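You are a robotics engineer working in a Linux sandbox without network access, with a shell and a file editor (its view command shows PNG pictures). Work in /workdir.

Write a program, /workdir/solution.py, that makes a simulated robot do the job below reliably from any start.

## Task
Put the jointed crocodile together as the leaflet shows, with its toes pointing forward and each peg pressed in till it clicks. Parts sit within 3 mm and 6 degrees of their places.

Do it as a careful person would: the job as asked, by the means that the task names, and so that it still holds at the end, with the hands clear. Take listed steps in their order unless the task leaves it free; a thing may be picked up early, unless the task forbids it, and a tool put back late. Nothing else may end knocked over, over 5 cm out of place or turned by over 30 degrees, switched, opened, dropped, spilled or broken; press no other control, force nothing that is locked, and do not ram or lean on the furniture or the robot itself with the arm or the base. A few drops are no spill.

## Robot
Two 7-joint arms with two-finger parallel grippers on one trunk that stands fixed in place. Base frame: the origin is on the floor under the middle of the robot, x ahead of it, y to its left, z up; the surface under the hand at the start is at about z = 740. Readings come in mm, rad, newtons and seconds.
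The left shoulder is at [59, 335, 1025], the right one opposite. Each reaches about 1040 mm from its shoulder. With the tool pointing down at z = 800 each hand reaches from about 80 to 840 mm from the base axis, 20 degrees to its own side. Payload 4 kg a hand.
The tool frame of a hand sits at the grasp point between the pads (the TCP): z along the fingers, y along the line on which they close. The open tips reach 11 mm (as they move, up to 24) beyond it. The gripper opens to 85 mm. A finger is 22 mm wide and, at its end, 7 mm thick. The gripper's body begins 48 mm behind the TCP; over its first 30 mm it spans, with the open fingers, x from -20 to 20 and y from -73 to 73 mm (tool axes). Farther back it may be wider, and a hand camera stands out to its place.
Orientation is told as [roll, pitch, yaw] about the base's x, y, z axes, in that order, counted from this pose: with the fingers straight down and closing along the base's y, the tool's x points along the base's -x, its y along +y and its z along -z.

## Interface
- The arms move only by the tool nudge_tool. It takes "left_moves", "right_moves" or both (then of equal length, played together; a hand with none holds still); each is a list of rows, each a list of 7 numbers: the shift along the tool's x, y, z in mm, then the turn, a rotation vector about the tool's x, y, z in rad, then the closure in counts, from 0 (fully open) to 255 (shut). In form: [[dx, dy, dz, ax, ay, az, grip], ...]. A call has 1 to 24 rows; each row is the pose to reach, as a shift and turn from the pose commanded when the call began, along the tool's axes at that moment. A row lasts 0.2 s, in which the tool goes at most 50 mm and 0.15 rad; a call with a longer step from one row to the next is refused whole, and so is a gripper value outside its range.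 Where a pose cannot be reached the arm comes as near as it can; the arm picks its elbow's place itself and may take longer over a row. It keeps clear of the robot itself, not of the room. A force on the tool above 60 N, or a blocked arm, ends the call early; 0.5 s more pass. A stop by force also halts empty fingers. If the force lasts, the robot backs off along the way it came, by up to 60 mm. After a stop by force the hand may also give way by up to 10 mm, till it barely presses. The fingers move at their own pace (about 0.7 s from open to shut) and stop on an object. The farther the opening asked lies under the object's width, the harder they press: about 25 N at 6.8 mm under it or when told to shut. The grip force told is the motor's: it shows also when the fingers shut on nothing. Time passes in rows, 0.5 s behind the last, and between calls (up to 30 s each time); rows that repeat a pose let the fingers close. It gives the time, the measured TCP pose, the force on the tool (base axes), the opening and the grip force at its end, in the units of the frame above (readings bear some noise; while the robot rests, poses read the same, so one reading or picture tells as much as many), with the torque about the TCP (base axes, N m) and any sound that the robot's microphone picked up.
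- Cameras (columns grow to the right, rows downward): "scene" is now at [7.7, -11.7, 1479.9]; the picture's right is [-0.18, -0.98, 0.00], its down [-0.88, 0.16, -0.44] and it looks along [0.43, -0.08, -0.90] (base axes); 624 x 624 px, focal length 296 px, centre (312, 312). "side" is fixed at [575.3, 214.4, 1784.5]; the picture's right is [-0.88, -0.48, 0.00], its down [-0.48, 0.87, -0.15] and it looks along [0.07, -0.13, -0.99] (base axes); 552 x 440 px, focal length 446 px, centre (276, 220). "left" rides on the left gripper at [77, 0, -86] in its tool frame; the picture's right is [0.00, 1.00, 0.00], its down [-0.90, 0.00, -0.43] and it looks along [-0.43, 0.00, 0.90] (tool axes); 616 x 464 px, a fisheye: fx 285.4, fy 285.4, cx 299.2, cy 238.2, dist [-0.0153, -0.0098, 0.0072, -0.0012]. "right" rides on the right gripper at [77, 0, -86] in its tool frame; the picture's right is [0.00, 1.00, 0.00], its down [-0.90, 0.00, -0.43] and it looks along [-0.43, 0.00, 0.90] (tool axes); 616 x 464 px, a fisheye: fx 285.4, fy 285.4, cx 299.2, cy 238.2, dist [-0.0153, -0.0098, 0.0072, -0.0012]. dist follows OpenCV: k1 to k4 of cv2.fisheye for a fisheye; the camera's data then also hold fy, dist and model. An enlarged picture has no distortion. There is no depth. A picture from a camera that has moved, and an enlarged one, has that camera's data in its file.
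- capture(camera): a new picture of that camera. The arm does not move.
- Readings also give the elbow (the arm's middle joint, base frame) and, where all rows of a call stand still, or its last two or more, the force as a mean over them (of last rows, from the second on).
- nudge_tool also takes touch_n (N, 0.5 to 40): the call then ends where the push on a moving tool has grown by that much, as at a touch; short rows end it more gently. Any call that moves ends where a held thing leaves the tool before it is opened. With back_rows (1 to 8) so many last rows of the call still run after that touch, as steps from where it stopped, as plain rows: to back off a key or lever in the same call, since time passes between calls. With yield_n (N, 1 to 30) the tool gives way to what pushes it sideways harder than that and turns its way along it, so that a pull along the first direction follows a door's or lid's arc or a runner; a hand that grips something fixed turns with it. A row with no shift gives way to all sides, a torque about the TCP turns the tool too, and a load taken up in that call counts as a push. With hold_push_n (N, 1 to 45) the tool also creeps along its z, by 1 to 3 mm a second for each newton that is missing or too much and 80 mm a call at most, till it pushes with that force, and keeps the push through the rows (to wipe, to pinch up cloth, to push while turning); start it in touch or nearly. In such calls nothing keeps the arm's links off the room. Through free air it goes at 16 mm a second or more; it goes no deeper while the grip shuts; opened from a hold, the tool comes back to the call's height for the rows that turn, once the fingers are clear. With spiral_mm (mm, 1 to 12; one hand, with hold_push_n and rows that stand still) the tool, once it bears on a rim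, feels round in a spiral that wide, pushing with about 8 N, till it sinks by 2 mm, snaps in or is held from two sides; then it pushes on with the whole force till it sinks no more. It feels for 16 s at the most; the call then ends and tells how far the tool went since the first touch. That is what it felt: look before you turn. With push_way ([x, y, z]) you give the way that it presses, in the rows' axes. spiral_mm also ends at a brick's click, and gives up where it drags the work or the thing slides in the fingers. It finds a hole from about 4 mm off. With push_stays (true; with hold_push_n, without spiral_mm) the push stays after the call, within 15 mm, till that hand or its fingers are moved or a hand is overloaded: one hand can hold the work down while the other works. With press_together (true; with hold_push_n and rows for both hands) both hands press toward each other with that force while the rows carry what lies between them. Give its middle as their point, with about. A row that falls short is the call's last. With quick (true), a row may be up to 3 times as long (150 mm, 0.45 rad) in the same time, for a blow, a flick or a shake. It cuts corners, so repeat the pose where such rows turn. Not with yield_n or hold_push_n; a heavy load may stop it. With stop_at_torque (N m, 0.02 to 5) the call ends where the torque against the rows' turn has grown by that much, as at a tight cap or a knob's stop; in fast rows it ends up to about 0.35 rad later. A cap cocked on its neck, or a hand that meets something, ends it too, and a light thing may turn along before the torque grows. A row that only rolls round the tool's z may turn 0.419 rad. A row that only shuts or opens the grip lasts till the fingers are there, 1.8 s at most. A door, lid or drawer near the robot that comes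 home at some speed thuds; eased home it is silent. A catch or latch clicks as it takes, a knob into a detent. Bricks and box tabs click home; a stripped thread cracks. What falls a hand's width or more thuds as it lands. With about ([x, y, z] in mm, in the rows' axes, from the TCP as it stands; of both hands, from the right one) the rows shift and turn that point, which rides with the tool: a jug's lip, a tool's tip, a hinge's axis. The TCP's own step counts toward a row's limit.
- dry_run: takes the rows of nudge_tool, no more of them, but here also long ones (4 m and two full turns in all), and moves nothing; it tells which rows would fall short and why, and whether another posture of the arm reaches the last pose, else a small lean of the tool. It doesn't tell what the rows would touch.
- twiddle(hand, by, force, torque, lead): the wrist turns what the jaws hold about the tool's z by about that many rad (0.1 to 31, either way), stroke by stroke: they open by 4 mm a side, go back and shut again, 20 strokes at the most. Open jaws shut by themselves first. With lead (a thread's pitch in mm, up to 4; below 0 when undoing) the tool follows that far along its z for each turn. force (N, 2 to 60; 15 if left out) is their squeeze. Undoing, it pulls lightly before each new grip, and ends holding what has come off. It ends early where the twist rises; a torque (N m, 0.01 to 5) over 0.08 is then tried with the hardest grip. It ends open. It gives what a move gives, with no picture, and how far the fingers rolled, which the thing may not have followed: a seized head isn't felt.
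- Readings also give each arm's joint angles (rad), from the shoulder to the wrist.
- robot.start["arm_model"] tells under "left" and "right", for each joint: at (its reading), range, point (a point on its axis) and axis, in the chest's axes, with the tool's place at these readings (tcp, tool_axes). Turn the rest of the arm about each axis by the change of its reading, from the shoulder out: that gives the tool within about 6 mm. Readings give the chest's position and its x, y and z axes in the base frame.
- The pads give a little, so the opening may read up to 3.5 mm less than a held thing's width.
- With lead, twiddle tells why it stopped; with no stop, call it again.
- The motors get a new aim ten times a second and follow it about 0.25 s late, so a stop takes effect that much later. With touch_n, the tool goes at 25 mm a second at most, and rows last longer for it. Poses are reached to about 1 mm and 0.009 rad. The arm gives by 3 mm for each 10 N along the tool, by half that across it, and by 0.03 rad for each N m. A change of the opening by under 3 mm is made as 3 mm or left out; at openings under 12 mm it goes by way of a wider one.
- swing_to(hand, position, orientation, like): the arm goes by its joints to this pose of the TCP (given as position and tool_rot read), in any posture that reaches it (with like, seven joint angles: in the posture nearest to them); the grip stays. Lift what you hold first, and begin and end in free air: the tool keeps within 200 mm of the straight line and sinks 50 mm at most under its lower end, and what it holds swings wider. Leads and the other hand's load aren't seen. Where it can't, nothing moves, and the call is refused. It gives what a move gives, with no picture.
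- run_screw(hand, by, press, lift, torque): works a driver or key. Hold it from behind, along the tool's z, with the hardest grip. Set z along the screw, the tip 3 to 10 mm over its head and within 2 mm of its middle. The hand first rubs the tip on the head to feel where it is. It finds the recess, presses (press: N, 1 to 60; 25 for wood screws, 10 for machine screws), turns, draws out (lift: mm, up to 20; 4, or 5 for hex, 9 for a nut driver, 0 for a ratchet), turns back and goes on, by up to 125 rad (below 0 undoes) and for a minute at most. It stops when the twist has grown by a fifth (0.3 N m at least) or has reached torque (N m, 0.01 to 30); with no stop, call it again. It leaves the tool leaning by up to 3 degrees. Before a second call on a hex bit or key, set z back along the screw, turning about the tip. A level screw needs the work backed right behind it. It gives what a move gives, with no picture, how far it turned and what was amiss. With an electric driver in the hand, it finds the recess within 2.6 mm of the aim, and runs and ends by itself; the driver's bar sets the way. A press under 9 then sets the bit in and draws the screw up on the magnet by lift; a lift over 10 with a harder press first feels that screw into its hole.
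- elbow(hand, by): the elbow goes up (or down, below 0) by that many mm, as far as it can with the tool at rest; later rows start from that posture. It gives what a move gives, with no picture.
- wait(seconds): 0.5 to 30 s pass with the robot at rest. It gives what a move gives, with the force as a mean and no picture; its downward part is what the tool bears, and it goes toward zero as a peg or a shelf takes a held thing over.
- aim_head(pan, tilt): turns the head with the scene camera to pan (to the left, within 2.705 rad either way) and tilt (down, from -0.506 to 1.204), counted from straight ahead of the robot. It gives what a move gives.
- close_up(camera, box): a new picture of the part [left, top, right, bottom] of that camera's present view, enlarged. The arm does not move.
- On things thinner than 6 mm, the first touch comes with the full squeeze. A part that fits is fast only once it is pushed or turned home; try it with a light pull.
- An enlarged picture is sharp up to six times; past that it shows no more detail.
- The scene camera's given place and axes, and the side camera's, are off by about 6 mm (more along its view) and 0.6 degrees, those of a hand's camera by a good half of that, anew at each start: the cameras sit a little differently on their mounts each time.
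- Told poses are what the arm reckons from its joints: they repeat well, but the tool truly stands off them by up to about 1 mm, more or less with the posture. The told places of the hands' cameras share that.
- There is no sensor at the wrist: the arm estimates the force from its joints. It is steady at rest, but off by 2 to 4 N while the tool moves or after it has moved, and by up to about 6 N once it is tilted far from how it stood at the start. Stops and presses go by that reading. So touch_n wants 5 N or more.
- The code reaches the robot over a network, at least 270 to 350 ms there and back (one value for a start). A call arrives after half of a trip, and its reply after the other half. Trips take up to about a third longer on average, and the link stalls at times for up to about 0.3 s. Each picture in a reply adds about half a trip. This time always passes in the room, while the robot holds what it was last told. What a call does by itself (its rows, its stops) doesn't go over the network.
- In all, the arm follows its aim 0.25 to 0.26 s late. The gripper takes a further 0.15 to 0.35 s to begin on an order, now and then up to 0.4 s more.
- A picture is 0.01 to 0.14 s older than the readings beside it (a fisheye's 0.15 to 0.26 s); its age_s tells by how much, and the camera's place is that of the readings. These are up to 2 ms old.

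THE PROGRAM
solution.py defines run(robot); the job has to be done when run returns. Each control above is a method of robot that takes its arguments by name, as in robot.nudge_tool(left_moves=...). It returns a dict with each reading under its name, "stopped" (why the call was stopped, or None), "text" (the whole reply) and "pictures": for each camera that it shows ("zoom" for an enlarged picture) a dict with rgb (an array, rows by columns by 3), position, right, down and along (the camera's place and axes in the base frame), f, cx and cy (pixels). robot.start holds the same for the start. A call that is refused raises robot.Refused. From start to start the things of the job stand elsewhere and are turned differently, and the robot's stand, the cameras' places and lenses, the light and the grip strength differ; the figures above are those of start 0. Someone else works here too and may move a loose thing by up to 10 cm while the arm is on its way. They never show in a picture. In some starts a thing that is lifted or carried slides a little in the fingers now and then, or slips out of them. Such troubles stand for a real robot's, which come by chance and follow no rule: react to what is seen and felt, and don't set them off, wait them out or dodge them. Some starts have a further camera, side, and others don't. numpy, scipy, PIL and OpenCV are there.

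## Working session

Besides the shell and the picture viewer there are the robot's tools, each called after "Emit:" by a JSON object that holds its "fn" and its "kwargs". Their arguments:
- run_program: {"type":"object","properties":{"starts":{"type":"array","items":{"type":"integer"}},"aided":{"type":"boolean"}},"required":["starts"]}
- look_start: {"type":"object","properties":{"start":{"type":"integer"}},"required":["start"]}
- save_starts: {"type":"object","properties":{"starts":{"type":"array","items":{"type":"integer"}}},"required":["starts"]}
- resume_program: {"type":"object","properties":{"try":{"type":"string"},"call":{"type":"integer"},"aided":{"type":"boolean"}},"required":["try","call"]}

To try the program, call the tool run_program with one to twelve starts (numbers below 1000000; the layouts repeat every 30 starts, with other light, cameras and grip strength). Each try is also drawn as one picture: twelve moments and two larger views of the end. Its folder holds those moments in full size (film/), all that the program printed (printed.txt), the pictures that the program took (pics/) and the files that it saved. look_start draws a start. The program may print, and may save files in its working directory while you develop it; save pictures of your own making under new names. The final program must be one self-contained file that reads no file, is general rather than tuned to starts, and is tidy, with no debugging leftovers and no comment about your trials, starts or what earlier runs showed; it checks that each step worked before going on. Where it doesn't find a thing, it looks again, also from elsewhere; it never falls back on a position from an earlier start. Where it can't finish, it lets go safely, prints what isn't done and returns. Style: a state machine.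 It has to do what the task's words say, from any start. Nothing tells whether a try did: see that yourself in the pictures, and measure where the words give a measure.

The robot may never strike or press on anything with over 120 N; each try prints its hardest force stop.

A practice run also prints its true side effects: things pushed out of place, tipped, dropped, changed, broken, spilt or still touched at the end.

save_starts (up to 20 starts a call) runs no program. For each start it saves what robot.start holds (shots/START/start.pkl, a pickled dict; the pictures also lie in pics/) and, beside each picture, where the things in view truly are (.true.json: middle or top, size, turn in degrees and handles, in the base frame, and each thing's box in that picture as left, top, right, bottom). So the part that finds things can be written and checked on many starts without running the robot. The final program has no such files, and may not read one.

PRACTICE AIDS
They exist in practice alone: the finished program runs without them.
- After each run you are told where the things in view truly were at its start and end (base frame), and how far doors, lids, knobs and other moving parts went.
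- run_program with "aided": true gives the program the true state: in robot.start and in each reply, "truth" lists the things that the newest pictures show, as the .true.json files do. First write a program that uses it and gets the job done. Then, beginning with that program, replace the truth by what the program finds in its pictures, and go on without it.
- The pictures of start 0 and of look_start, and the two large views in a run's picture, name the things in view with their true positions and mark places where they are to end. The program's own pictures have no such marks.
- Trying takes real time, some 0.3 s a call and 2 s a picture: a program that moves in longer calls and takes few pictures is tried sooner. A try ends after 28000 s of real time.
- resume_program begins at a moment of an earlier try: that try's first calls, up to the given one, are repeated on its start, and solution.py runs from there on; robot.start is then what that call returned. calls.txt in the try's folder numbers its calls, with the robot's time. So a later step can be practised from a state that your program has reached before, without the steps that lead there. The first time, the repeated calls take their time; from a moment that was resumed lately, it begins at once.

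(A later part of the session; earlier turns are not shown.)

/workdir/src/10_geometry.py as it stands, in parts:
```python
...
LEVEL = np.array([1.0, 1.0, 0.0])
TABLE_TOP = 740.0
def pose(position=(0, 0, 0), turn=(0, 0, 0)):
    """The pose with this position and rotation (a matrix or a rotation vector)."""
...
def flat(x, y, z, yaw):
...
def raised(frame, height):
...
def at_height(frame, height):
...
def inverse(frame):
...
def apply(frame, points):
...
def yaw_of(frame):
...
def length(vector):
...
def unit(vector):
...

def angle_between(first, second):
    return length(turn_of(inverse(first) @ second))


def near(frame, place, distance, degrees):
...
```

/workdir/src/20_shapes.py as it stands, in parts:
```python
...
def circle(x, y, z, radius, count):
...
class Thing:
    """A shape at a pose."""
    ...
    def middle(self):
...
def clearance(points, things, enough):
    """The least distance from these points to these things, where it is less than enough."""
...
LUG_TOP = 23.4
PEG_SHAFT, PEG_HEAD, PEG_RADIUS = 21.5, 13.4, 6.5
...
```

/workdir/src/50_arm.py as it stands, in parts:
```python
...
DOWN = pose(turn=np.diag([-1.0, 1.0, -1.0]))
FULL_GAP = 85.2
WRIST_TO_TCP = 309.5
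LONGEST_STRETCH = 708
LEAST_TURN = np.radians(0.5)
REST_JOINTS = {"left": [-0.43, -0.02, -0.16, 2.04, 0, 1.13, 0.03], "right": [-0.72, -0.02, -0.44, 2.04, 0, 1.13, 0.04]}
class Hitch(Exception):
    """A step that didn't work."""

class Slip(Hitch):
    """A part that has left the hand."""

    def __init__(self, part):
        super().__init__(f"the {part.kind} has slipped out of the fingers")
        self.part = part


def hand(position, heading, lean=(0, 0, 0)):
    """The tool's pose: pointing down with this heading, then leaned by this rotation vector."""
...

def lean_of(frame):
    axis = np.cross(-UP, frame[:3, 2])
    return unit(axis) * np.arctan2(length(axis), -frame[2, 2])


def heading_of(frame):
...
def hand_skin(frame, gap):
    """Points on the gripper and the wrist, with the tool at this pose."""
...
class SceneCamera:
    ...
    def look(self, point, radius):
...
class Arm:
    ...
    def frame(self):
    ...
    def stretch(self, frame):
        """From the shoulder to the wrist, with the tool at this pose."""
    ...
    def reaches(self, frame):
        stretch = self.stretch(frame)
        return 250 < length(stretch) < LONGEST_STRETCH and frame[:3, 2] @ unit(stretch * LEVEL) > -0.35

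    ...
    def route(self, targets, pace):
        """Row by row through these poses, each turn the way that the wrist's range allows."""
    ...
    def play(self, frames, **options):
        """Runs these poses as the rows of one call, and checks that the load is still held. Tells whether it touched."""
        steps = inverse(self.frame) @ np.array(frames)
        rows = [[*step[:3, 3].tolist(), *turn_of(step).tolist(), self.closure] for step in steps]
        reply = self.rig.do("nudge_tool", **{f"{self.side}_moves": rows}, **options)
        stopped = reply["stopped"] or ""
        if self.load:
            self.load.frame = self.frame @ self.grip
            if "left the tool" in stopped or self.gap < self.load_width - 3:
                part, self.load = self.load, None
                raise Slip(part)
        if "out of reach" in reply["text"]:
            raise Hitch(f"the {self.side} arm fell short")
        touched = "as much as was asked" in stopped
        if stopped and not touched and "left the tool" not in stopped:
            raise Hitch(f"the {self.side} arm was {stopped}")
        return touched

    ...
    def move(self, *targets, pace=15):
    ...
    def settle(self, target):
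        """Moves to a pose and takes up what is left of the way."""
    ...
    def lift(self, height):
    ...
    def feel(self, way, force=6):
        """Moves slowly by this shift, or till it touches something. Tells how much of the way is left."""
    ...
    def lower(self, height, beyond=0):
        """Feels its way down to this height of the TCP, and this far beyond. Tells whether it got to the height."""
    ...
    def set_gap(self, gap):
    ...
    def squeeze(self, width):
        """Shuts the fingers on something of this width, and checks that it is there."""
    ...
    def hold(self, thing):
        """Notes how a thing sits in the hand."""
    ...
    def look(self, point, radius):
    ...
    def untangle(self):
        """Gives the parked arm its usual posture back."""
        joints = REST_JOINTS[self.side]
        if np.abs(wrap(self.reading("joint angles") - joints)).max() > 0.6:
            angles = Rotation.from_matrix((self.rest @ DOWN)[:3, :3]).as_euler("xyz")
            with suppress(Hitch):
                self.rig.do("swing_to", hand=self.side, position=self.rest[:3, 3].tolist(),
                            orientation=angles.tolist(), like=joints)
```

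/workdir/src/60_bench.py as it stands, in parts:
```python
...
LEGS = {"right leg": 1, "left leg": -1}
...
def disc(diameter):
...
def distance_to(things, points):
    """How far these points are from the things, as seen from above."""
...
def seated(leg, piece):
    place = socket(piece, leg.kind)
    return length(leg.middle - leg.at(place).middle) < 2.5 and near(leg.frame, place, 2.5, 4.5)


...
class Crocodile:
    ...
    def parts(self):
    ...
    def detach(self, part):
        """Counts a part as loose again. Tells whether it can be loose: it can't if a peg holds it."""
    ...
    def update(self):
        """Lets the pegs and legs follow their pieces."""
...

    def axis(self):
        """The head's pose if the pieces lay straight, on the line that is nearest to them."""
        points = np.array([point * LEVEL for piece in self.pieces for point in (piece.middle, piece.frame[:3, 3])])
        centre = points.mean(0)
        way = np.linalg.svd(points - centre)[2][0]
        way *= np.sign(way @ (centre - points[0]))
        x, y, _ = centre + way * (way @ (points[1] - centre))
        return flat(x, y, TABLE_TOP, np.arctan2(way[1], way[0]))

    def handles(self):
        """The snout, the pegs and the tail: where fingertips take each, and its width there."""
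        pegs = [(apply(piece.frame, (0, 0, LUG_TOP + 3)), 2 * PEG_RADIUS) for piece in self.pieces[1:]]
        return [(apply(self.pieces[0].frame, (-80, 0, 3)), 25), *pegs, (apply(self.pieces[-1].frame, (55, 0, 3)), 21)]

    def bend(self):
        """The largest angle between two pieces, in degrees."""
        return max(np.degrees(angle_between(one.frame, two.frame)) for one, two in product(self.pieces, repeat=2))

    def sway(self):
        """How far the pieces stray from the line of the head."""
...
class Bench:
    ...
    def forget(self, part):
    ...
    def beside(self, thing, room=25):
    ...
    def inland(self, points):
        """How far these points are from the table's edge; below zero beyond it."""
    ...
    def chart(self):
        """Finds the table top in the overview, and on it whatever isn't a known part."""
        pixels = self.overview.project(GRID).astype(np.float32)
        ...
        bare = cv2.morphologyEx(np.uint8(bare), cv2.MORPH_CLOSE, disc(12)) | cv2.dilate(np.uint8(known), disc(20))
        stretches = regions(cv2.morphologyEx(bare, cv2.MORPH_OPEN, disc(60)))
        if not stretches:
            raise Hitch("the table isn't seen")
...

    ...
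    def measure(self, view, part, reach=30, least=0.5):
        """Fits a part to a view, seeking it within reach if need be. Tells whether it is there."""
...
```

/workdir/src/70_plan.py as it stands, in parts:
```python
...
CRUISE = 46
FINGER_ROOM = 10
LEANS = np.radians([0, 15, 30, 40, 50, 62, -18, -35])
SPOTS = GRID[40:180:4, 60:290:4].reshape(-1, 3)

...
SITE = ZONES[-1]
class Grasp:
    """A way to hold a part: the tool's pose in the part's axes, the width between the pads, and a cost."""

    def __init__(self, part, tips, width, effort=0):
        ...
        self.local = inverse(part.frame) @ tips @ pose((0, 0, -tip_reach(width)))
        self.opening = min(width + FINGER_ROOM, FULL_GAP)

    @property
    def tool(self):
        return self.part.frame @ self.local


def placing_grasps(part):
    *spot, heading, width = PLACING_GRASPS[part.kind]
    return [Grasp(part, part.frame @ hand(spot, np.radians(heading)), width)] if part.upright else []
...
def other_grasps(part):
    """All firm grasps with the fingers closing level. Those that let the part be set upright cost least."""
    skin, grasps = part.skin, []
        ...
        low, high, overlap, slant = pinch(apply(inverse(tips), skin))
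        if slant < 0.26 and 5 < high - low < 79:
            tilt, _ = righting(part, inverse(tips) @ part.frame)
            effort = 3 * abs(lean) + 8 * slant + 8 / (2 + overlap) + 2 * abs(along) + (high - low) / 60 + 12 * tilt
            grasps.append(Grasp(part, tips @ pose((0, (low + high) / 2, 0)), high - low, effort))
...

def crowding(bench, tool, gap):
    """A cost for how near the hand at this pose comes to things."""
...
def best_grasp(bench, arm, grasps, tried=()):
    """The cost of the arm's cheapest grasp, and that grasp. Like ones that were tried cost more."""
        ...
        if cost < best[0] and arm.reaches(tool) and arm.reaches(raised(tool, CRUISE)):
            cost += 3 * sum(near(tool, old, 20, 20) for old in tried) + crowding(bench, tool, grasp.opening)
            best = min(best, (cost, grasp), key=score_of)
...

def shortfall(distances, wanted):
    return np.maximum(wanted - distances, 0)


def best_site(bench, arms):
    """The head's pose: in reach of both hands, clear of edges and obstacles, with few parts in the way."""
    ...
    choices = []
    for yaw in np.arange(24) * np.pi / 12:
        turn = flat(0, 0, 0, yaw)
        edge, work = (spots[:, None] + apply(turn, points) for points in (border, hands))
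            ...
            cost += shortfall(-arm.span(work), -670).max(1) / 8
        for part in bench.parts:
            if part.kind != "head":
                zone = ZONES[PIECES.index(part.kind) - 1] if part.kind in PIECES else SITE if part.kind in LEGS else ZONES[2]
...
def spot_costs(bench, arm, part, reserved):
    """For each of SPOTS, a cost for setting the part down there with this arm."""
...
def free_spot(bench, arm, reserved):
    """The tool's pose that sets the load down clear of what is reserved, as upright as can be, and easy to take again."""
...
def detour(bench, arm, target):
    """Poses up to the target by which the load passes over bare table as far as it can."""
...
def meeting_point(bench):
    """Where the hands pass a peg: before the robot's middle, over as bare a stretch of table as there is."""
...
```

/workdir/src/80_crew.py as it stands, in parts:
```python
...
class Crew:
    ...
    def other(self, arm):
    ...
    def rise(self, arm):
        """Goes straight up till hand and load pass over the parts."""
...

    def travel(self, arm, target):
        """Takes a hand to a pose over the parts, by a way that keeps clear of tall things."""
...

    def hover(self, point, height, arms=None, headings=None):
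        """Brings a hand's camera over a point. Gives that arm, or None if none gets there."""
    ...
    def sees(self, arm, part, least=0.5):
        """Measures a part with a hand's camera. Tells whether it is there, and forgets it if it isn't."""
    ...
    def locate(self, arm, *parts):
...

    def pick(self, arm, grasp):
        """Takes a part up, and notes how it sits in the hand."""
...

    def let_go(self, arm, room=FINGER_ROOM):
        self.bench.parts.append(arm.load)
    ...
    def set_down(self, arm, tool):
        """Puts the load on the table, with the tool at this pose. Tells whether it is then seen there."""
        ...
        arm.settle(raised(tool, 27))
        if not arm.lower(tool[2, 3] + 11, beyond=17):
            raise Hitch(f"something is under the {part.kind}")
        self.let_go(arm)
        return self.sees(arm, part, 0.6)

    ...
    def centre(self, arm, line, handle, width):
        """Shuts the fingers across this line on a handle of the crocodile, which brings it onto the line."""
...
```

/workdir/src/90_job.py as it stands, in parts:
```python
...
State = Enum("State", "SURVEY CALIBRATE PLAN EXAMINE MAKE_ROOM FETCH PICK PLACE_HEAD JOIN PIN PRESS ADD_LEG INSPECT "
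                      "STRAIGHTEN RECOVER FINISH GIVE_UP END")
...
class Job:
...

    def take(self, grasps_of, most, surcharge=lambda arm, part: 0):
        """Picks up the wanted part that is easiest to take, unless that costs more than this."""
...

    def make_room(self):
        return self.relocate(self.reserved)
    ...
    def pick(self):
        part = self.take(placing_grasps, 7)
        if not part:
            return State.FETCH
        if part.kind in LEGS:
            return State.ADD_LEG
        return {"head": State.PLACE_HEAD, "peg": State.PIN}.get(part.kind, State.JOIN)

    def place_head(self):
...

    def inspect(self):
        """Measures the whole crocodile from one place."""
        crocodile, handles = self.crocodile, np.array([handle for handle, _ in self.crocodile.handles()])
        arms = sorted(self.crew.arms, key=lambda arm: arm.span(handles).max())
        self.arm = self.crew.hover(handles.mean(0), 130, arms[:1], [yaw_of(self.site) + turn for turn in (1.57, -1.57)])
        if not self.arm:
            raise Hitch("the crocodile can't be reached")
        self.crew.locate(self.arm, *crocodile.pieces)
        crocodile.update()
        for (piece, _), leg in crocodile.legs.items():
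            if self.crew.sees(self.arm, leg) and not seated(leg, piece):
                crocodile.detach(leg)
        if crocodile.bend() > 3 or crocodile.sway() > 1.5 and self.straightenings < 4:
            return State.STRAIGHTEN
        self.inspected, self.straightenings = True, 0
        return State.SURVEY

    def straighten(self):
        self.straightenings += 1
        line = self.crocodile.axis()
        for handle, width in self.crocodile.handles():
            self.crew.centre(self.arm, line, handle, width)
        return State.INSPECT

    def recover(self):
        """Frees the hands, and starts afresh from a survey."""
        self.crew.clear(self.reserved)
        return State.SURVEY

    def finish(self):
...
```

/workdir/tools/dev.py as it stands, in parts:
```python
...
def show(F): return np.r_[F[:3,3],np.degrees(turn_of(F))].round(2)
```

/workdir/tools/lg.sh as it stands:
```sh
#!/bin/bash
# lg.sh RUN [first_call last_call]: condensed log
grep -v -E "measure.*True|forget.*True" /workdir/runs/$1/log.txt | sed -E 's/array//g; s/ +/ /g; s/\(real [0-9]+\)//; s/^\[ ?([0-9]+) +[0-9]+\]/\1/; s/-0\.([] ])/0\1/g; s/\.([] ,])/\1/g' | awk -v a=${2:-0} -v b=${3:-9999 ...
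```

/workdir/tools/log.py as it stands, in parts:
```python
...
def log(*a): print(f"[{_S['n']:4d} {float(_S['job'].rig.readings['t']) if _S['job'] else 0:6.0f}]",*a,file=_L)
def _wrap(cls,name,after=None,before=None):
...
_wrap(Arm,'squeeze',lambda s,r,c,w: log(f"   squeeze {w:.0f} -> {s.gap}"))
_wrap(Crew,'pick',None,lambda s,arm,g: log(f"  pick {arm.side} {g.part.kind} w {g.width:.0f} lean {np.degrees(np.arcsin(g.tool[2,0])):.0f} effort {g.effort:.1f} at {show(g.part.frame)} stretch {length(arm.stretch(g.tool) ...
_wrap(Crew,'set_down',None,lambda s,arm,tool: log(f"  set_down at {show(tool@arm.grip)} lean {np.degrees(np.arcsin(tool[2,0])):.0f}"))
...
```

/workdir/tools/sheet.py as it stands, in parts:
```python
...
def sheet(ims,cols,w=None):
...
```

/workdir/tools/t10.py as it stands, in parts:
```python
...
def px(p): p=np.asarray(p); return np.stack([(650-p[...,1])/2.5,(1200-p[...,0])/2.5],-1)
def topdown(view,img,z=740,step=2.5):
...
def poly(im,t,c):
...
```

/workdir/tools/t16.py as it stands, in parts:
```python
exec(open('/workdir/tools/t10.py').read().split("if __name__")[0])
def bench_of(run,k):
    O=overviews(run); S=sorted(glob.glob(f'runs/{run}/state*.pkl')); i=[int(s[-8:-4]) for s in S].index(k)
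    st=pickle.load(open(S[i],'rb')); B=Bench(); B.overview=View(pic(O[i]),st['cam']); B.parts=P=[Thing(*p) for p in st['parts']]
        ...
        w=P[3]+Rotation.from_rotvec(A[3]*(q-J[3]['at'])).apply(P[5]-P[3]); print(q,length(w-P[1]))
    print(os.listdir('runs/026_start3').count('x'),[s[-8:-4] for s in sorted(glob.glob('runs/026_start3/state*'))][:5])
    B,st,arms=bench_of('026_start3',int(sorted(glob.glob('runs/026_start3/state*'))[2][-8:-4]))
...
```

View /workdir/view/a.png

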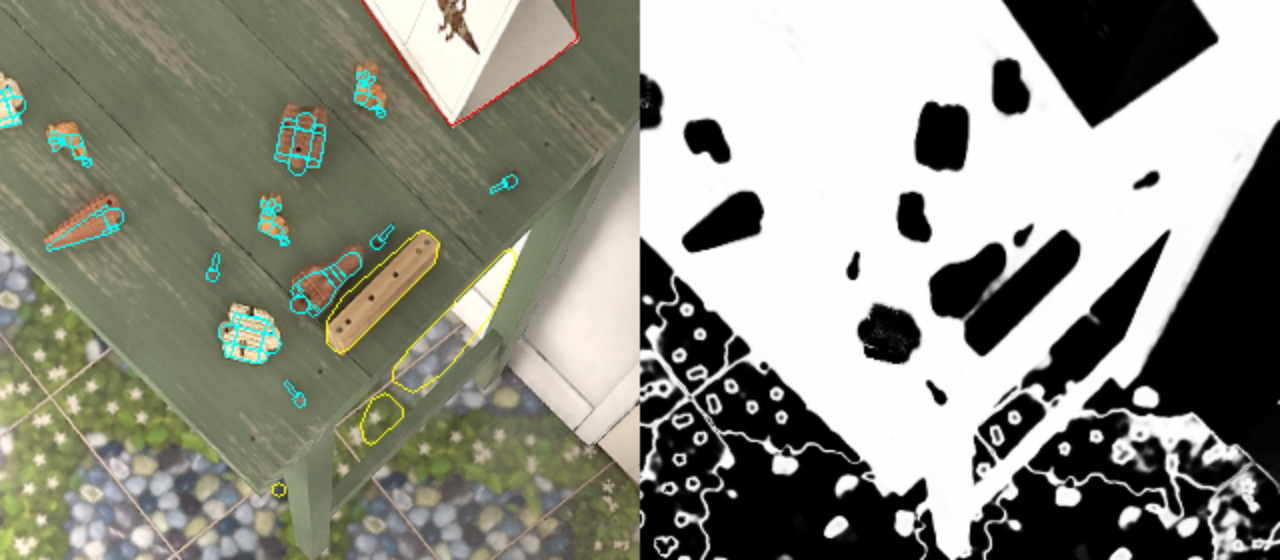

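```bash
cd /workdir; tools/lg.sh 026_start6 | grep -B12 -A22 "has slid" | cut -c1-150; grep -h body runs/026_start{1,4,6,9}/log.txt | cut -c1-210; for s in 1 4 6 9; do echo $s $(grep -c MAKE_ROOM runs/026_start$s/log.txt) $(grep -c FETCH runs/026_start$s/log.txt) $(grep -c EXAMINE runs/026_start$s/log.txt); done
```

```text
223 load hip s=0.80 d=[-0.04 -0.01 -0.08 0.01 0.05 -0.02]
224 feel right [ 0.8 0.4 0 ] 6N left 0.0 load z 0.1
225 load hip s=0.80 d=[0.02 0.01 0.01 0.01 0.01 0.04]
230 SURVEY 
232 swing_to right
233 PICK 
233 pick left peg w 6 lean 0 effort 0.0 at [ 621.6 180.47 740 0 0 -133.76] stretch 592 crowd 1.1
239 feel left [ 0 0 -26.6] 6N left 0.1
240 squeeze 6 -> 5.9
242 PIN 
245 load peg s=0.32 d=[0 0 0 0 0 0]
245 picture 1
245 HITCH the peg has slid in the fingers
245 picture 2
245 RECOVER 
246 set_down at [ 532.04 -128.08 740 -0.09 -0.27 -89.63] lean 0
250 feel left [ 0 0 -32.9] 6N left 31.4 load z 25.3
251 feel left [ 0 0 -31.3] 9N left 30.6 load z 24.9
251 HITCH something is under the peg
251 picture 3
251 RECOVER 
252 set_down at [ 532.05 -128.08 740 -0.09 -0.27 -89.45] lean 0
257 feel left [ 0 0 -33.1] 6N left 30.7 load z 24.8
258 HITCH the peg has slipped out of the fingers
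258 picture 4
258 RECOVER 
261 SURVEY 
262 EXAMINE 
270 study ['peg'] at [ 527 -180 750] views 3 -> 0.89 ('peg', ([ 530.02, -183.64, 740 , 0 , 0 , 99.27]), 'upright') [(1.0, 0), (1.0, 0), (1.0, 0), (0.5
270 PICK 
270 pick right peg w 6 lean -0 effort 0.0 at [ 673.48 -278.96 740 0 0 79.33] stretch 615 crowd 4.3
276 feel right [ 0 0 -27] 6N left 0.0
277 squeeze 6 -> 5.9
279 PIN 
282 load peg s=1.00 d=[-0.07 -0.07 -0.33 0.01 -0.45 0.3 ]
[ 442    803]   body [[1.1, -0.2, -1.2], [1.0, -1.5, -0.0], [0.9, -1.5, -1.9], [0.6, -3.4, -0.2]] legs [] bend 1.9 sway 3.5
[ 490    885]   body [[1.1, 0.2, 0.7], [0.8, 0.7, 0.2], [0.9, 1.2, 1.9], [0.1, 2.6, 1.4]] legs [] bend 1.9 sway 3.6
[ 540    970]   body [[1.2, 0.0, 0.1], [0.9, 0.2, 0.2], [0.9, 0.2, -0.2], [0.1, -0.2, 0.4]] legs [] bend 0.7 sway 0.2
[ 675   1201]   body [[1.2, -0.1, 1.2], [1.0, 1.1, 1.8], [0.9, 2.6, -0.1], [0.3, 2.2, 1.0]] legs [[-0.1, 0.4, -0.2], [0.2, -0.4, -0.1], [-0.6, 0.2, -0.3], [0.1, -0.0, 0.9]] bend 1.9 sway 2.9
[ 725   1282]   body [[1.1, -0.0, 1.8], [0.9, 1.5, 0.7], [0.7, 2.1, -0.8], [-0.1, 1.3, 1.0]] legs [[-0.2, 0.1, -1.6], [-0.0, -0.7, -2.0], [-0.2, -0.3, 1.1], [0.2, -0.8, 1.5]] bend 2.7 sway 2.0
[ 777   1367]   body [[1.3, 0.2, 2.2], [0.8, 2.4, 1.6], [0.5, 3.6, 0.4], [-0.3, 3.6, 0.8]] legs [[-0.6, 0.4, -1.4], [-0.0, -0.4, -1.9], [-0.2, -0.4, 0.8], [0.2, -0.7, 1.0]] bend 2.2 sway 4.2
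[ 831   1456]   body [[1.1, -0.3, -0.4], [0.9, -0.4, 0.8], [0.6, 0.1, -0.1], [-0.1, -0.2, 0.0]] legs [[-0.5, 0.4, 0.7], [0.5, -0.5, -0.5], [-0.2, -0.1, 0.5], [-0.1, -0.4, 0.6]] bend 1.2 sway 0.4
[ 477    907]   body [[0.4, 0.1, -1.8], [0.1, -1.7, -2.6], [-0.0, -4.4, 0.6], [-0.1, -3.5, -2.1]] legs [] bend 3.2 sway 5.0
[ 523    989]   body [[0.8, -0.3, -1.4], [0.6, -1.6, -0.7], [0.4, -2.6, 0.1], [-0.2, -2.1, -0.7]] legs [] bend 1.5 sway 2.6
[ 574   1078]   body [[0.8, -0.3, 0.9], [0.5, 0.3, -0.3], [0.5, -0.2, -0.4], [-0.7, -0.3, 1.2]] legs [] bend 1.6 sway 0.5
[ 703   1313]   body [[0.5, -0.3, 1.9], [0.2, 1.8, -0.6], [0.1, 0.8, -0.3], [-1.0, 0.8, 1.5]] legs [[-0.1, 0.3, -1.3], [-0.5, -0.3, -0.4], [0.2, -0.0, 1.2], [-0.4, 0.3, 1.2]] bend 2.5 sway 1.9
[ 760   1405]   body [[0.3, -0.1, -1.0], [0.2, -0.8, -0.5], [0.1, -1.6, -0.6], [-0.8, -2.2, -0.7]] legs [[0.3, -0.2, 1.9], [0.0, -0.2, 3.6], [0.3, 0.4, 0.8], [-0.1, 0.5, 0.2]] bend 1.0 sway 2.6
[ 814   1495]   body [[0.3, -0.2, -0.5], [0.0, -0.9, -0.0], [-0.1, -1.0, -0.3], [-0.9, -1.0, -1.2]] legs [[0.2, -0.9, 2.1], [0.3, -0.2, 4.3], [0.2, 0.5, 1.0], [-0.1, 0.6, 0.4]] bend 1.2 sway 1.9
[ 869   1586]   body [[0.5, -0.1, -1.7], [0.1, -1.6, 0.3], [0.1, -1.7, -1.4], [-0.5, -2.5, -0.4]] legs [[0.1, -0.9, 3.6], [0.4, 0.3, 0.6], [-0.1, 0.3, -0.0]] bend 2.0 sway 2.8
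[ 921   1675]   body [[0.4, -0.3, -0.2], [0.0, -0.7, -0.9], [0.0, -1.3, -1.0], [-0.6, -2.3, 0.1]] legs [[0.3, -0.9, 1.5], [0.1, 0.1, 3.0], [0.1, 0.2, 2.2]] bend 1.2 sway 2.2
[ 959   1729]   body [[0.4, -0.0, 0.1], [-0.1, 0.2, -0.4], [-0.5, 0.1, -0.9], [-1.4, -0.7, 0.3]] legs [[-0.2, -0.3, 1.5], [-0.1, 0.1, 2.6], [-0.2, 0.2, 2.0], [-0.3, 0.4, -1.4]] bend 1.2 sway 0.4
[ 535   1025]   body [[0.4, -0.1, -0.0], [0.4, 0.1, 0.4], [0.2, 0.6, -0.3], [-0.9, -0.2, 0.5]] legs [] bend 0.8 sway 0.4
[ 688   1296]   body [[0.0, -0.0, 0.6], [0.0, 0.8, 0.9], [0.4, 1.5, -0.3], [-0.1, 0.8, 0.7]] legs [[-0.4, 0.4, -1.0], [-0.2, 0.0, 0.1], [0.0, -0.1, 0.2], [0.2, 0.0, -0.1]] bend 1.2 sway 1.3
[ 526   1006]   body [[0.2, -0.1, -0.1], [-0.4, -0.1, 1.0], [-0.4, 0.8, 0.8], [-0.3, 1.5, 1.0]] legs [] bend 1.1 sway 2.2
[ 573   1090]   body [[0.0, 0.4, 1.6], [-0.3, 2.2, -0.1], [-0.3, 2.6, 0.5], [-0.7, 3.0, 0.8]] legs [] bend 1.7 sway 3.6
[ 621   1175]   body [[-0.3, -0.3, 0.0], [-0.8, 0.1, -0.0], [-0.8, 0.5, 1.7], [-1.2, 1.6, -2.0]] legs [] bend 3.7 sway 1.2
[ 667   1258]   body [[-0.7, 0.2, -1.7], [-1.2, -1.4, 0.1], [-1.5, -1.1, 0.0], [-1.2, -0.8, -0.8]] legs [] bend 1.8 sway 1.4
[ 856   1607]   body [[-0.6, -0.1, -0.6], [-1.1, -0.6, 2.9], [-1.1, 2.6, 1.4], [-1.3, 4.0, 0.3]] legs [[0.3, 0.6, 0.4], [-0.5, -0.2, 0.8], [0.3, -0.6, -0.2], [-0.2, -0.4, 0.4]] bend 3.5 sway 4.3
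[ 910   1696]   body [[-0.5, 0.1, 0.2], [-0.8, 0.1, 2.4], [-1.0, 2.1, -0.6], [-1.2, 1.9, 2.3]] legs [[0.0, -0.2, -1.3], [-0.2, -0.3, -0.8], [0.3, -0.8, -0.7], [-0.2, -0.7, 0.6]] bend 3.0 sway 3.5
[ 965   1785]   body [[-0.4, 0.2, -0.7], [-0.9, -0.4, 1.1], [-1.0, 1.0, -1.4], [-1.0, -0.3, 0.2]] legs [[-0.1, 0.0, -1.2], [-0.4, -0.1, -0.7], [0.5, -0.5, -0.2], [-0.2, -0.5, 1.2]] bend 2.5 sway 0.4
1 0 2 0
4 2 2 0
6 2 4 1
9 0 7 1
```

```bash
cd /workdir; for s in 1 4 9; do grep -E "centre off|body" runs/026_start$s/log.txt | awk '/centre/{printf "%s ",$NF} /body/{print "| sway",$NF}'; echo; done; python3 tools/sheet.py view/a.png 3 450 runs/026_start6/ov001.jpg runs/026_start6/ov003.jpg runs/026_start6/ov004.jpg
```

```text
| sway 3.5
-0.9 0.1 -0.3 0.6 -0.5 0.1 | sway 3.6
1.1 0.1 -0.2 -0.5 0.2 0.7 | sway 0.2
| sway 2.9
0.8 -0.4 -0.0 0.7 -0.4 -0.3 | sway 2.0
0.3 -0.5 0.6 0.6 -0.7 -0.2 | sway 4.2
0.9 -0.5 0.5 0.6 -0.4 -0.7 | sway 0.4

| sway 5.0
-1.5 0.6 0.1 -1.2 0.8 0.1 | sway 2.6
-0.5 0.3 -0.4 -0.7 0.5 0.5 | sway 0.5
| sway 1.9
0.2 -0.6 1.1 -0.2 -0.5 0.6 | sway 2.6
-0.7 0.1 0.1 -0.1 -0.0 -0.0 | sway 1.9
-0.3 0.0 -0.3 0.0 0.3 -0.4 | sway 2.8
-0.7 0.3 -0.5 0.1 -0.0 0.3 | sway 2.2
| sway 0.4

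| sway 2.2
0.9 0.1 -0.5 -0.2 0.1 0.5 | sway 3.6
0.6 -0.2 0.7 0.2 -0.2 -0.3 | sway 1.2
0.5 -0.2 -0.1 -0.0 0.8 -1.4 | sway 1.4
| sway 4.3
2.0 0.2 -1.6 0.4 0.7 -0.2 | sway 3.5
1.1 0.1 -0.8 0.5 -0.5 0.9 | sway 0.4
```

View /workdir/view/a.png

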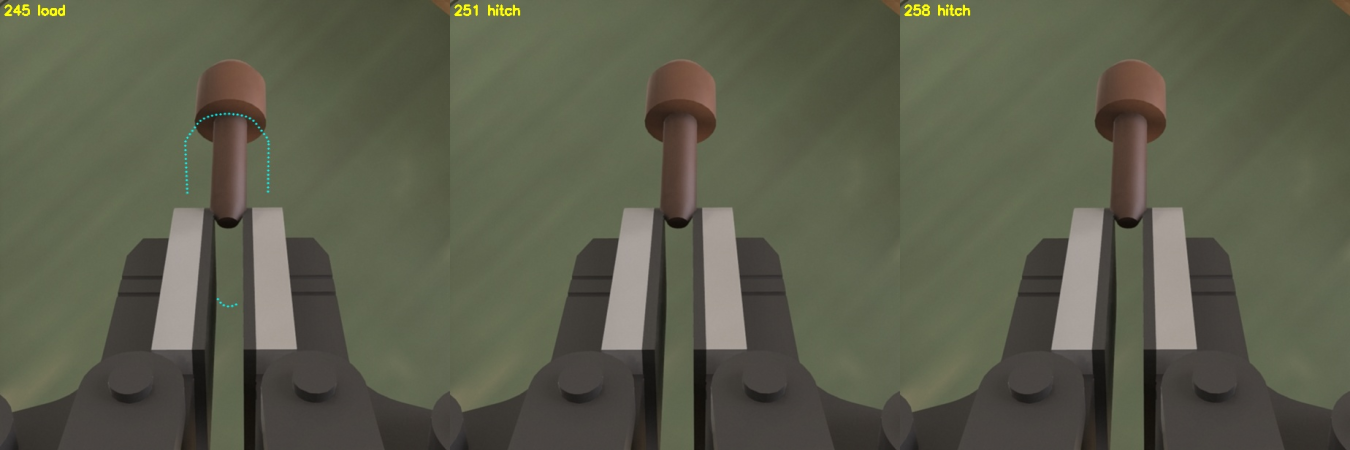

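```bash
cd /workdir; python3 - <<'EOF'
def sub(f,a,b,n=1):
    s=open(f).read(); assert s.count(a)>=1,(f,a); open(f,'w').write(s.replace(a,b,n))
def between(f,a,b,new):
    s=open(f).read(); i=s.index(a); j=s.index(b,i); open(f,'w').write(s[:i]+new+s[j:])
A='src/50_arm.py'; B='src/60_bench.py'; P='src/70_plan.py'; C='src/80_crew.py'; J='src/90_job.py'
sub(A,'LONGEST_STRETCH = 708','SHORTEST_STRETCH, LONGEST_STRETCH = 275, 708')
sub(A,'return 250 < length(stretch)','return SHORTEST_STRETCH < length(stretch)')
sub(A,'''class Slip(Hitch):''','''class OutOfReach(Hitch):
    """A move that the arm couldn't finish."""


class Slip(Hitch):''')
sub(A,'raise Hitch(f"the {self.side} arm fell short")','raise OutOfReach(f"the {self.side} arm fell short")')
sub(A,'''        """Gives the parked arm its usual posture back."""
        joints = REST_JOINTS[self.side]
        if np.abs(''','''        """Swings the raised arm to its place and posture of rest, unless it has them."""
        joints = REST_JOINTS[self.side]
        if not self.parked or np.abs(''')
sub(A,'''def lean_of(frame):''','''def drawn_in(frame):
    """The tool some way nearer to the robot."""
    return pose(-min(130, length(frame[:2, 3]) / 5) * unit(frame[:3, 3] * LEVEL)) @ frame


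def lean_of(frame):''')
sub(B,'cv2.MORPH_OPEN, disc(60)))','cv2.MORPH_OPEN, disc(100)))')
sub(B,'near(leg.frame, place, 2.5, 4.5)','near(leg.frame, place, 2.5, 4)')
between(B,'    def axis(self):','    def bend(self)','''    def axis(self):
        """The head's pose if it were turned about its hole into the line of all pieces."""
        hole = self.pieces[0].frame[:3, 3]
        offsets = np.array([hole - self.pieces[0].middle] + [piece.middle - hole for piece in self.pieces[1:]])
        x, y, _ = length(offsets) @ offsets
        return flat(*hole[:2], TABLE_TOP, np.arctan2(y, x))

    def handles(self):
        """The rear pegs, the tail and the snout: where fingertips take each, its width there, and how far it may stray."""
        pegs = [(apply(piece.frame, (0, 0, LUG_TOP + 3)), 2 * PEG_RADIUS, 0.9) for piece in self.pieces[2:]]
        return [*pegs, (apply(self.pieces[-1].frame, (55, 0, 3)), 21, 1.1), (apply(self.pieces[0].frame, (-80, 0, 3)), 25, 0.4)]

''')
# plan
sub(P,'FINGER_ROOM = 10\n','FINGER_ROOM = 10\nSHOVE = 50\n')
sub(P,'''    """A way to hold a part: the tool's pose in the part's axes, the width between the pads, and a cost."""''',
'''    """A way to hold a part: the tool's pose in the part's axes, the width between the pads, and a cost.
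    With no width, it is a way to push the part along the tool's x with shut fingers."""''')
sub(P,'self.opening = min(width + FINGER_ROOM, FULL_GAP)','self.opening = min(width + FINGER_ROOM, FULL_GAP) if width else 0')
sub(P,'''        return self.part.frame @ self.local
''','''        return self.part.frame @ self.local

    def resembles(self, other):
        return self.part.kind == other.part.kind and near(self.local, other.local, 20, 20)
''')
sub(P,'if slant < 0.26 and','if slant < 0.22 and')
sub(P,'3 * abs(lean) + 8 * slant','3 * abs(lean) + 25 * slant')
sub(P,'''def crowding(bench''','''def shoves(bench, part):
    """Ways to push a part. Those that bring it onto open table cost least."""
    skin, others, found = part.skin, bench.beside(part, 2 * SHOVE) + bench.low, []
    for angle, side in product(np.arange(16) * np.pi / 8, (0, 0.5, -0.5)):
        lane = flat(*part.middle[:2], max(skin[:, 2].min(), TABLE_TOP), angle) @ pose((0, side * part.shape.radius, 0))
        points = apply(inverse(lane), skin)
        points = points[np.abs(points[:, 1]) < 8]
        if len(points):
            way = lane[:3, 0] * (SHOVE - 5)
            rooms = [clearance(skin + way * share, others, 25) for share in (0.3, 0.6, 1)]
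            effort = 14 + 12 * part.tilt + abs(side) - rooms[-1] / 5 + 3 * shortfall(min(rooms), 0)
            effort += shortfall(bench.inland(part.middle + way), 100) + shortfall(distance_to(bench.tall, part.middle + way), 100)
            found.append(Grasp(part, lane @ hand((points[:, 0].min() - 16, 0, 3), np.pi), 0, effort))
    return found


def crowding(bench''')
sub(P,'3 * sum(near(tool, old, 20, 20) for old in tried)','3 * sum(map(grasp.resembles, tried))')
sub(P,'''def shortfall(distances, wanted):
    return np.maximum(wanted - distances, 0)


''','')
sub('src/10_geometry.py','''def angle_between''','''def shortfall(distances, wanted):
    return np.maximum(wanted - distances, 0)


def angle_between''')
between(P,'    for yaw in np.arange(24) * np.pi / 12:\n        turn','        for part in bench.parts:\n            if part.kind != "head"','''    for yaw in (np.arange(24) + 0.5) * np.pi / 12:
        turn = flat(0, 0, 0, yaw)
        edge, work = (spots[:, None] + apply(turn, points) for points in (border, hands))
        room = np.minimum(bench.inland(edge) - 25, distance_to(bench.low + bench.tall, edge)).min(1)
        span = np.max([arm.span(work) for arm in arms], (0, 2))
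        cost = shortfall(room, 25) / 10 + 20 * shortfall(room, 5) + shortfall(-span, -670) / 8 + shortfall(-span, -697)
        cost += shortfall(bench.inland(work), 130).mean(1) / 15 + shortfall(distance_to(bench.tall, work), 135).max(1) / 8
''')
# crew
between(C,'    def travel(self','    def hover(self','''    def go(self, arm, *ways):
        """Takes the first of these ways that keeps best clear of tall things and of the arm's own shoulder."""
        def merit(way):
            frames = arm.route(way, 40)
            headroom = clearance(np.vstack([hand_skin(frame, arm.gap)[::3] for frame in frames]), self.bench.tall, 25)
            return headroom // 3 - sum(shortfall(length(arm.stretch(frame)), SHORTEST_STRETCH - 20) for frame in frames) / 20

        arm.move(*max(ways, key=merit), pace=28 if arm.load else 45)

    def travel(self, arm, target):
        """Takes a hand over the parts to a pose."""
        if not (self.other(arm).parked or self.other(arm).load):
            self.park(self.other(arm))
        self.rise(arm)
        first, last = drawn_in(arm.frame), drawn_in(target)
        ways = [detour(self.bench, arm, target)] if arm.load else []
        self.go(arm, *ways, [target], [last, target], [first, target], [first, last, target])

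    def park(self, *arms):
        """Takes hands up and aside, out of the scene camera's view of the table."""
        for arm in arms:
            if not arm.parked:
                with suppress(OutOfReach):
                    self.rise(arm)
                    high = at_height(arm.frame, max(arm.frame[2, 3], 870))
                    self.go(arm, [drawn_in(high), arm.rest], [hand(high[:3, 3], heading_of(high)), arm.rest])
                if arm.frame[2, 3] < 860:
                    arm.lift(880 - arm.frame[2, 3])
                arm.untangle()

''')
between(C,'    def pick(self','    def let_go','''    def approach(self, arm, grasp):
        """Brings the fingers down beside a part, after a last look at it."""
        part = grasp.part
        self.travel(arm, raised(grasp.tool, CRUISE))
        arm.set_gap(grasp.opening)
        self.locate(arm, part)
        if length((grasp.tool - arm.frame)[:2, 3]) > 12:
            raise Hitch(f"the {part.kind} has moved")
        arm.settle(raised(grasp.tool, 27))
        if not arm.lower(grasp.tool[2, 3]):
            self.bench.forget(part)
            raise Hitch(f"the fingers met something on their way down to the {part.kind}")

    def pick(self, arm, grasp):
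        """Takes a part up, and notes how it sits in the hand."""
        part = grasp.part
        self.approach(arm, grasp)
        self.bench.forget(part)
        arm.squeeze(grasp.width)
        self.bench.measure(arm.look(part.middle, part.shape.radius + 15), part, reach=8)
        arm.hold(part)
        self.rise(arm)

    def shove(self, arm, grasp):
        """Pushes a part ahead of the shut fingers, and leaves it to be looked for again."""
        self.approach(arm, grasp)
        self.bench.forget(grasp.part)
        arm.feel(grasp.tool[:3, 0] * SHOVE)
        arm.move(arm.frame @ pose((-5, 0, 0)))

''')
sub(C,'''        if not arm.lower(tool[2, 3] + 11, beyond=17):
            raise Hitch(f"something is under the {part.kind}")
        self.let_go(arm)
''','''        arm.lower(tool[2, 3] + 2, beyond=8)
        self.let_go(arm)
''')
# job
between(J,'    def take(self','    def make_room','''    def choose(self, grasps_of, most, surcharge=lambda arm, part: 0):
        """The easiest grasp on a wanted part, unless it costs more than this. Notes the arm for it."""
        choices = []
        for part in self.wanted:
            grasps = grasps_of(part)
            for arm in self.crew.arms:
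                cost, grasp = best_grasp(self.bench, arm, grasps, self.tried)
                if cost < most:
                    choices.append((cost + surcharge(arm, part), arm, grasp))
        if not choices:
            return None
        _, self.arm, grasp = min(choices, key=score_of)
        self.tried.append(grasp)
        return grasp

    def relocate(self, reserved):
        """Brings a wanted part to a free spot, or pushes it where it can't be taken."""
        bench, crew = self.bench, self.crew
        grasp = self.choose(lambda part: other_grasps(part) + shoves(bench, part), 80,
                            lambda arm, part: spot_costs(bench, arm, part, reserved).min())
        if not grasp:
            bench.forget(self.wanted[0])
            raise Hitch(f"the {self.wanted[0].kind} can't be reached")
        if not grasp.width:
            crew.shove(self.arm, grasp)
            return State.SURVEY
        was_upright = grasp.part.upright
        crew.pick(self.arm, grasp)
        if crew.set_down(self.arm, free_spot(bench, self.arm, reserved)) and not was_upright:
            bench.forget(grasp.part)
        self.tried = []
        return State.SURVEY

''')
sub(J,'''        part = self.take(placing_grasps, 7)
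        if not part:
            return State.FETCH
        if part.kind in LEGS:
            return State.ADD_LEG
        return {"head": State.PLACE_HEAD, "peg": State.PIN}.get(part.kind, State.JOIN)
''','''        grasp = self.choose(placing_grasps, 7)
        if not grasp:
            return State.FETCH
        self.crew.pick(self.arm, grasp)
        if grasp.part.kind in LEGS:
            return State.ADD_LEG
        return {"head": State.PLACE_HEAD, "peg": State.PIN}.get(grasp.part.kind, State.JOIN)
''')
between(J,'    def inspect(self)','    def recover(self)','''    def inspect(self):
        """Measures the whole crocodile from one place. A leg that sits askew counts as loose again."""
        crocodile, middles = self.crocodile, np.array([piece.middle for piece in self.crocodile.pieces])
        arm = min(self.crew.arms, key=lambda arm: arm.span(middles).max())
        self.arm = self.crew.hover(middles.mean(0), 130, [arm], [yaw_of(self.site) + turn for turn in (1.57, -1.57)])
        if not self.arm:
            raise Hitch("the crocodile can't be reached")
        self.crew.locate(arm, *crocodile.pieces)
        crocodile.update()
        if crocodile.bend() > 4 or crocodile.sway() > 1.6 + 0.1 * self.straightenings:
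            return State.STRAIGHTEN
        for (piece, _), leg in list(crocodile.legs.items()):
            if self.crew.sees(arm, leg) and not seated(leg, piece):
                crocodile.detach(leg)
        self.inspected, self.straightenings = True, 0
        return State.SURVEY

    def straighten(self):
        """Brings the handles that stray too far, or else the worst one, onto the crocodile's axis."""
        self.straightenings += 1
        line, handles = self.crocodile.axis(), self.crocodile.handles()
        faults = [abs(apply(inverse(line), handle)[1]) / leeway for handle, _, leeway in handles]
        for (handle, width, _), fault in zip(handles, faults):
            if fault >= min(1, max(faults)):
                self.crew.centre(self.arm, line, handle, width)
        return State.INSPECT

''')
sub('tools/log.py',"_wrap(Crew,'pick',None,","_wrap(Crew,'approach',None,")
EOF
cat > tools/t17.py <<'EOF'
exec(open('/workdir/tools/t16.py').read().split("if __name__")[0])
ims=[]
for run in sys.argv[1:]:
    ks=[int(s[-8:-4]) for s in sorted(glob.glob(f'runs/{run}/state*'))]
    B,st,arms=bench_of(run,ks[1]); B.chart(); site=best_site(B,arms)
    v=B.overview; im=topdown(v,(255*(v.image/255)**.7).astype(np.uint8)[...,::-1].copy())
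    poly(im,B.top,(0,255,0)); poly(im,Thing('s',site,SITE),(255,255,0))
    for t in B.low: poly(im,t,(0,255,255))
    for t in B.tall: poly(im,t,(0,0,255))
    cv2.circle(im,tuple(px(meeting_point(B)).astype(int)),4,(255,0,255),2)
    cv2.putText(im,run[4:],(5,20),0,.7,(0,255,255),2); ims.append(im[60:,40:-40])
cv2.imwrite('view/a.png',sheet(ims,5,380))
B,st,arms=bench_of('026_start3',83); h=Thing('head',flat(518.89,24.75,740,np.radians(129.73))); B.parts.append(h); B.chart()
t=time.time()
for G in (other_grasps(h),shoves(B,h)):
    c,g=best_grasp(B,arms[0],G); print(round(c,1),round(g.width),show(inverse(h.frame)@g.tool@DOWN),time.time()-t)
EOF
python3 tools/t17.py 026_start{1,3,4,6,8,9} 025_start{11,14,19,27}
```

```text
Traceback (most recent call last):
  File "/workdir/tools/t17.py", line 1, in <module>
    exec(open('/workdir/tools/t16.py').read().split("if __name__")[0])
    ~~~~^^^^^^^^^^^^^^^^^^^^^^^^^^^^^^^^^^^^^^^^^^^^^^^^^^^^^^^^^^^^^^
  File "<string>", line 1
    exec(open('/workdir/tools/t10.py').read().split("
                                                    ^
SyntaxError: unterminated string literal (detected at line 1)
```

```bash
cd /workdir; python3 - <<'EOF'
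t10=open('tools/t10.py').read().split("if __name__")[0].split('\n',1)[1]
t16=open('tools/t16.py').read().split('\n',1)[1].split("if __name__")[0]
open('tools/lib.py','a').write(t10+t16)
s=open('tools/t17.py').read().split('\n',1)[1]; open('tools/t17.py','w').write("exec(open('/workdir/tools/lib.py').read())\n"+s)
EOF
python3 tools/t17.py 026_start{1,3,4,6,8,9} 025_start{11,14,19,27}
```

```text
5.2 50 [ -8.31 -12.16  25.12 -16.38   8.48 124.42] 0.49149394035339355
13.5 0 [12.38 28.95 27.08  0.    0.   27.77] 0.5065298080444336
```

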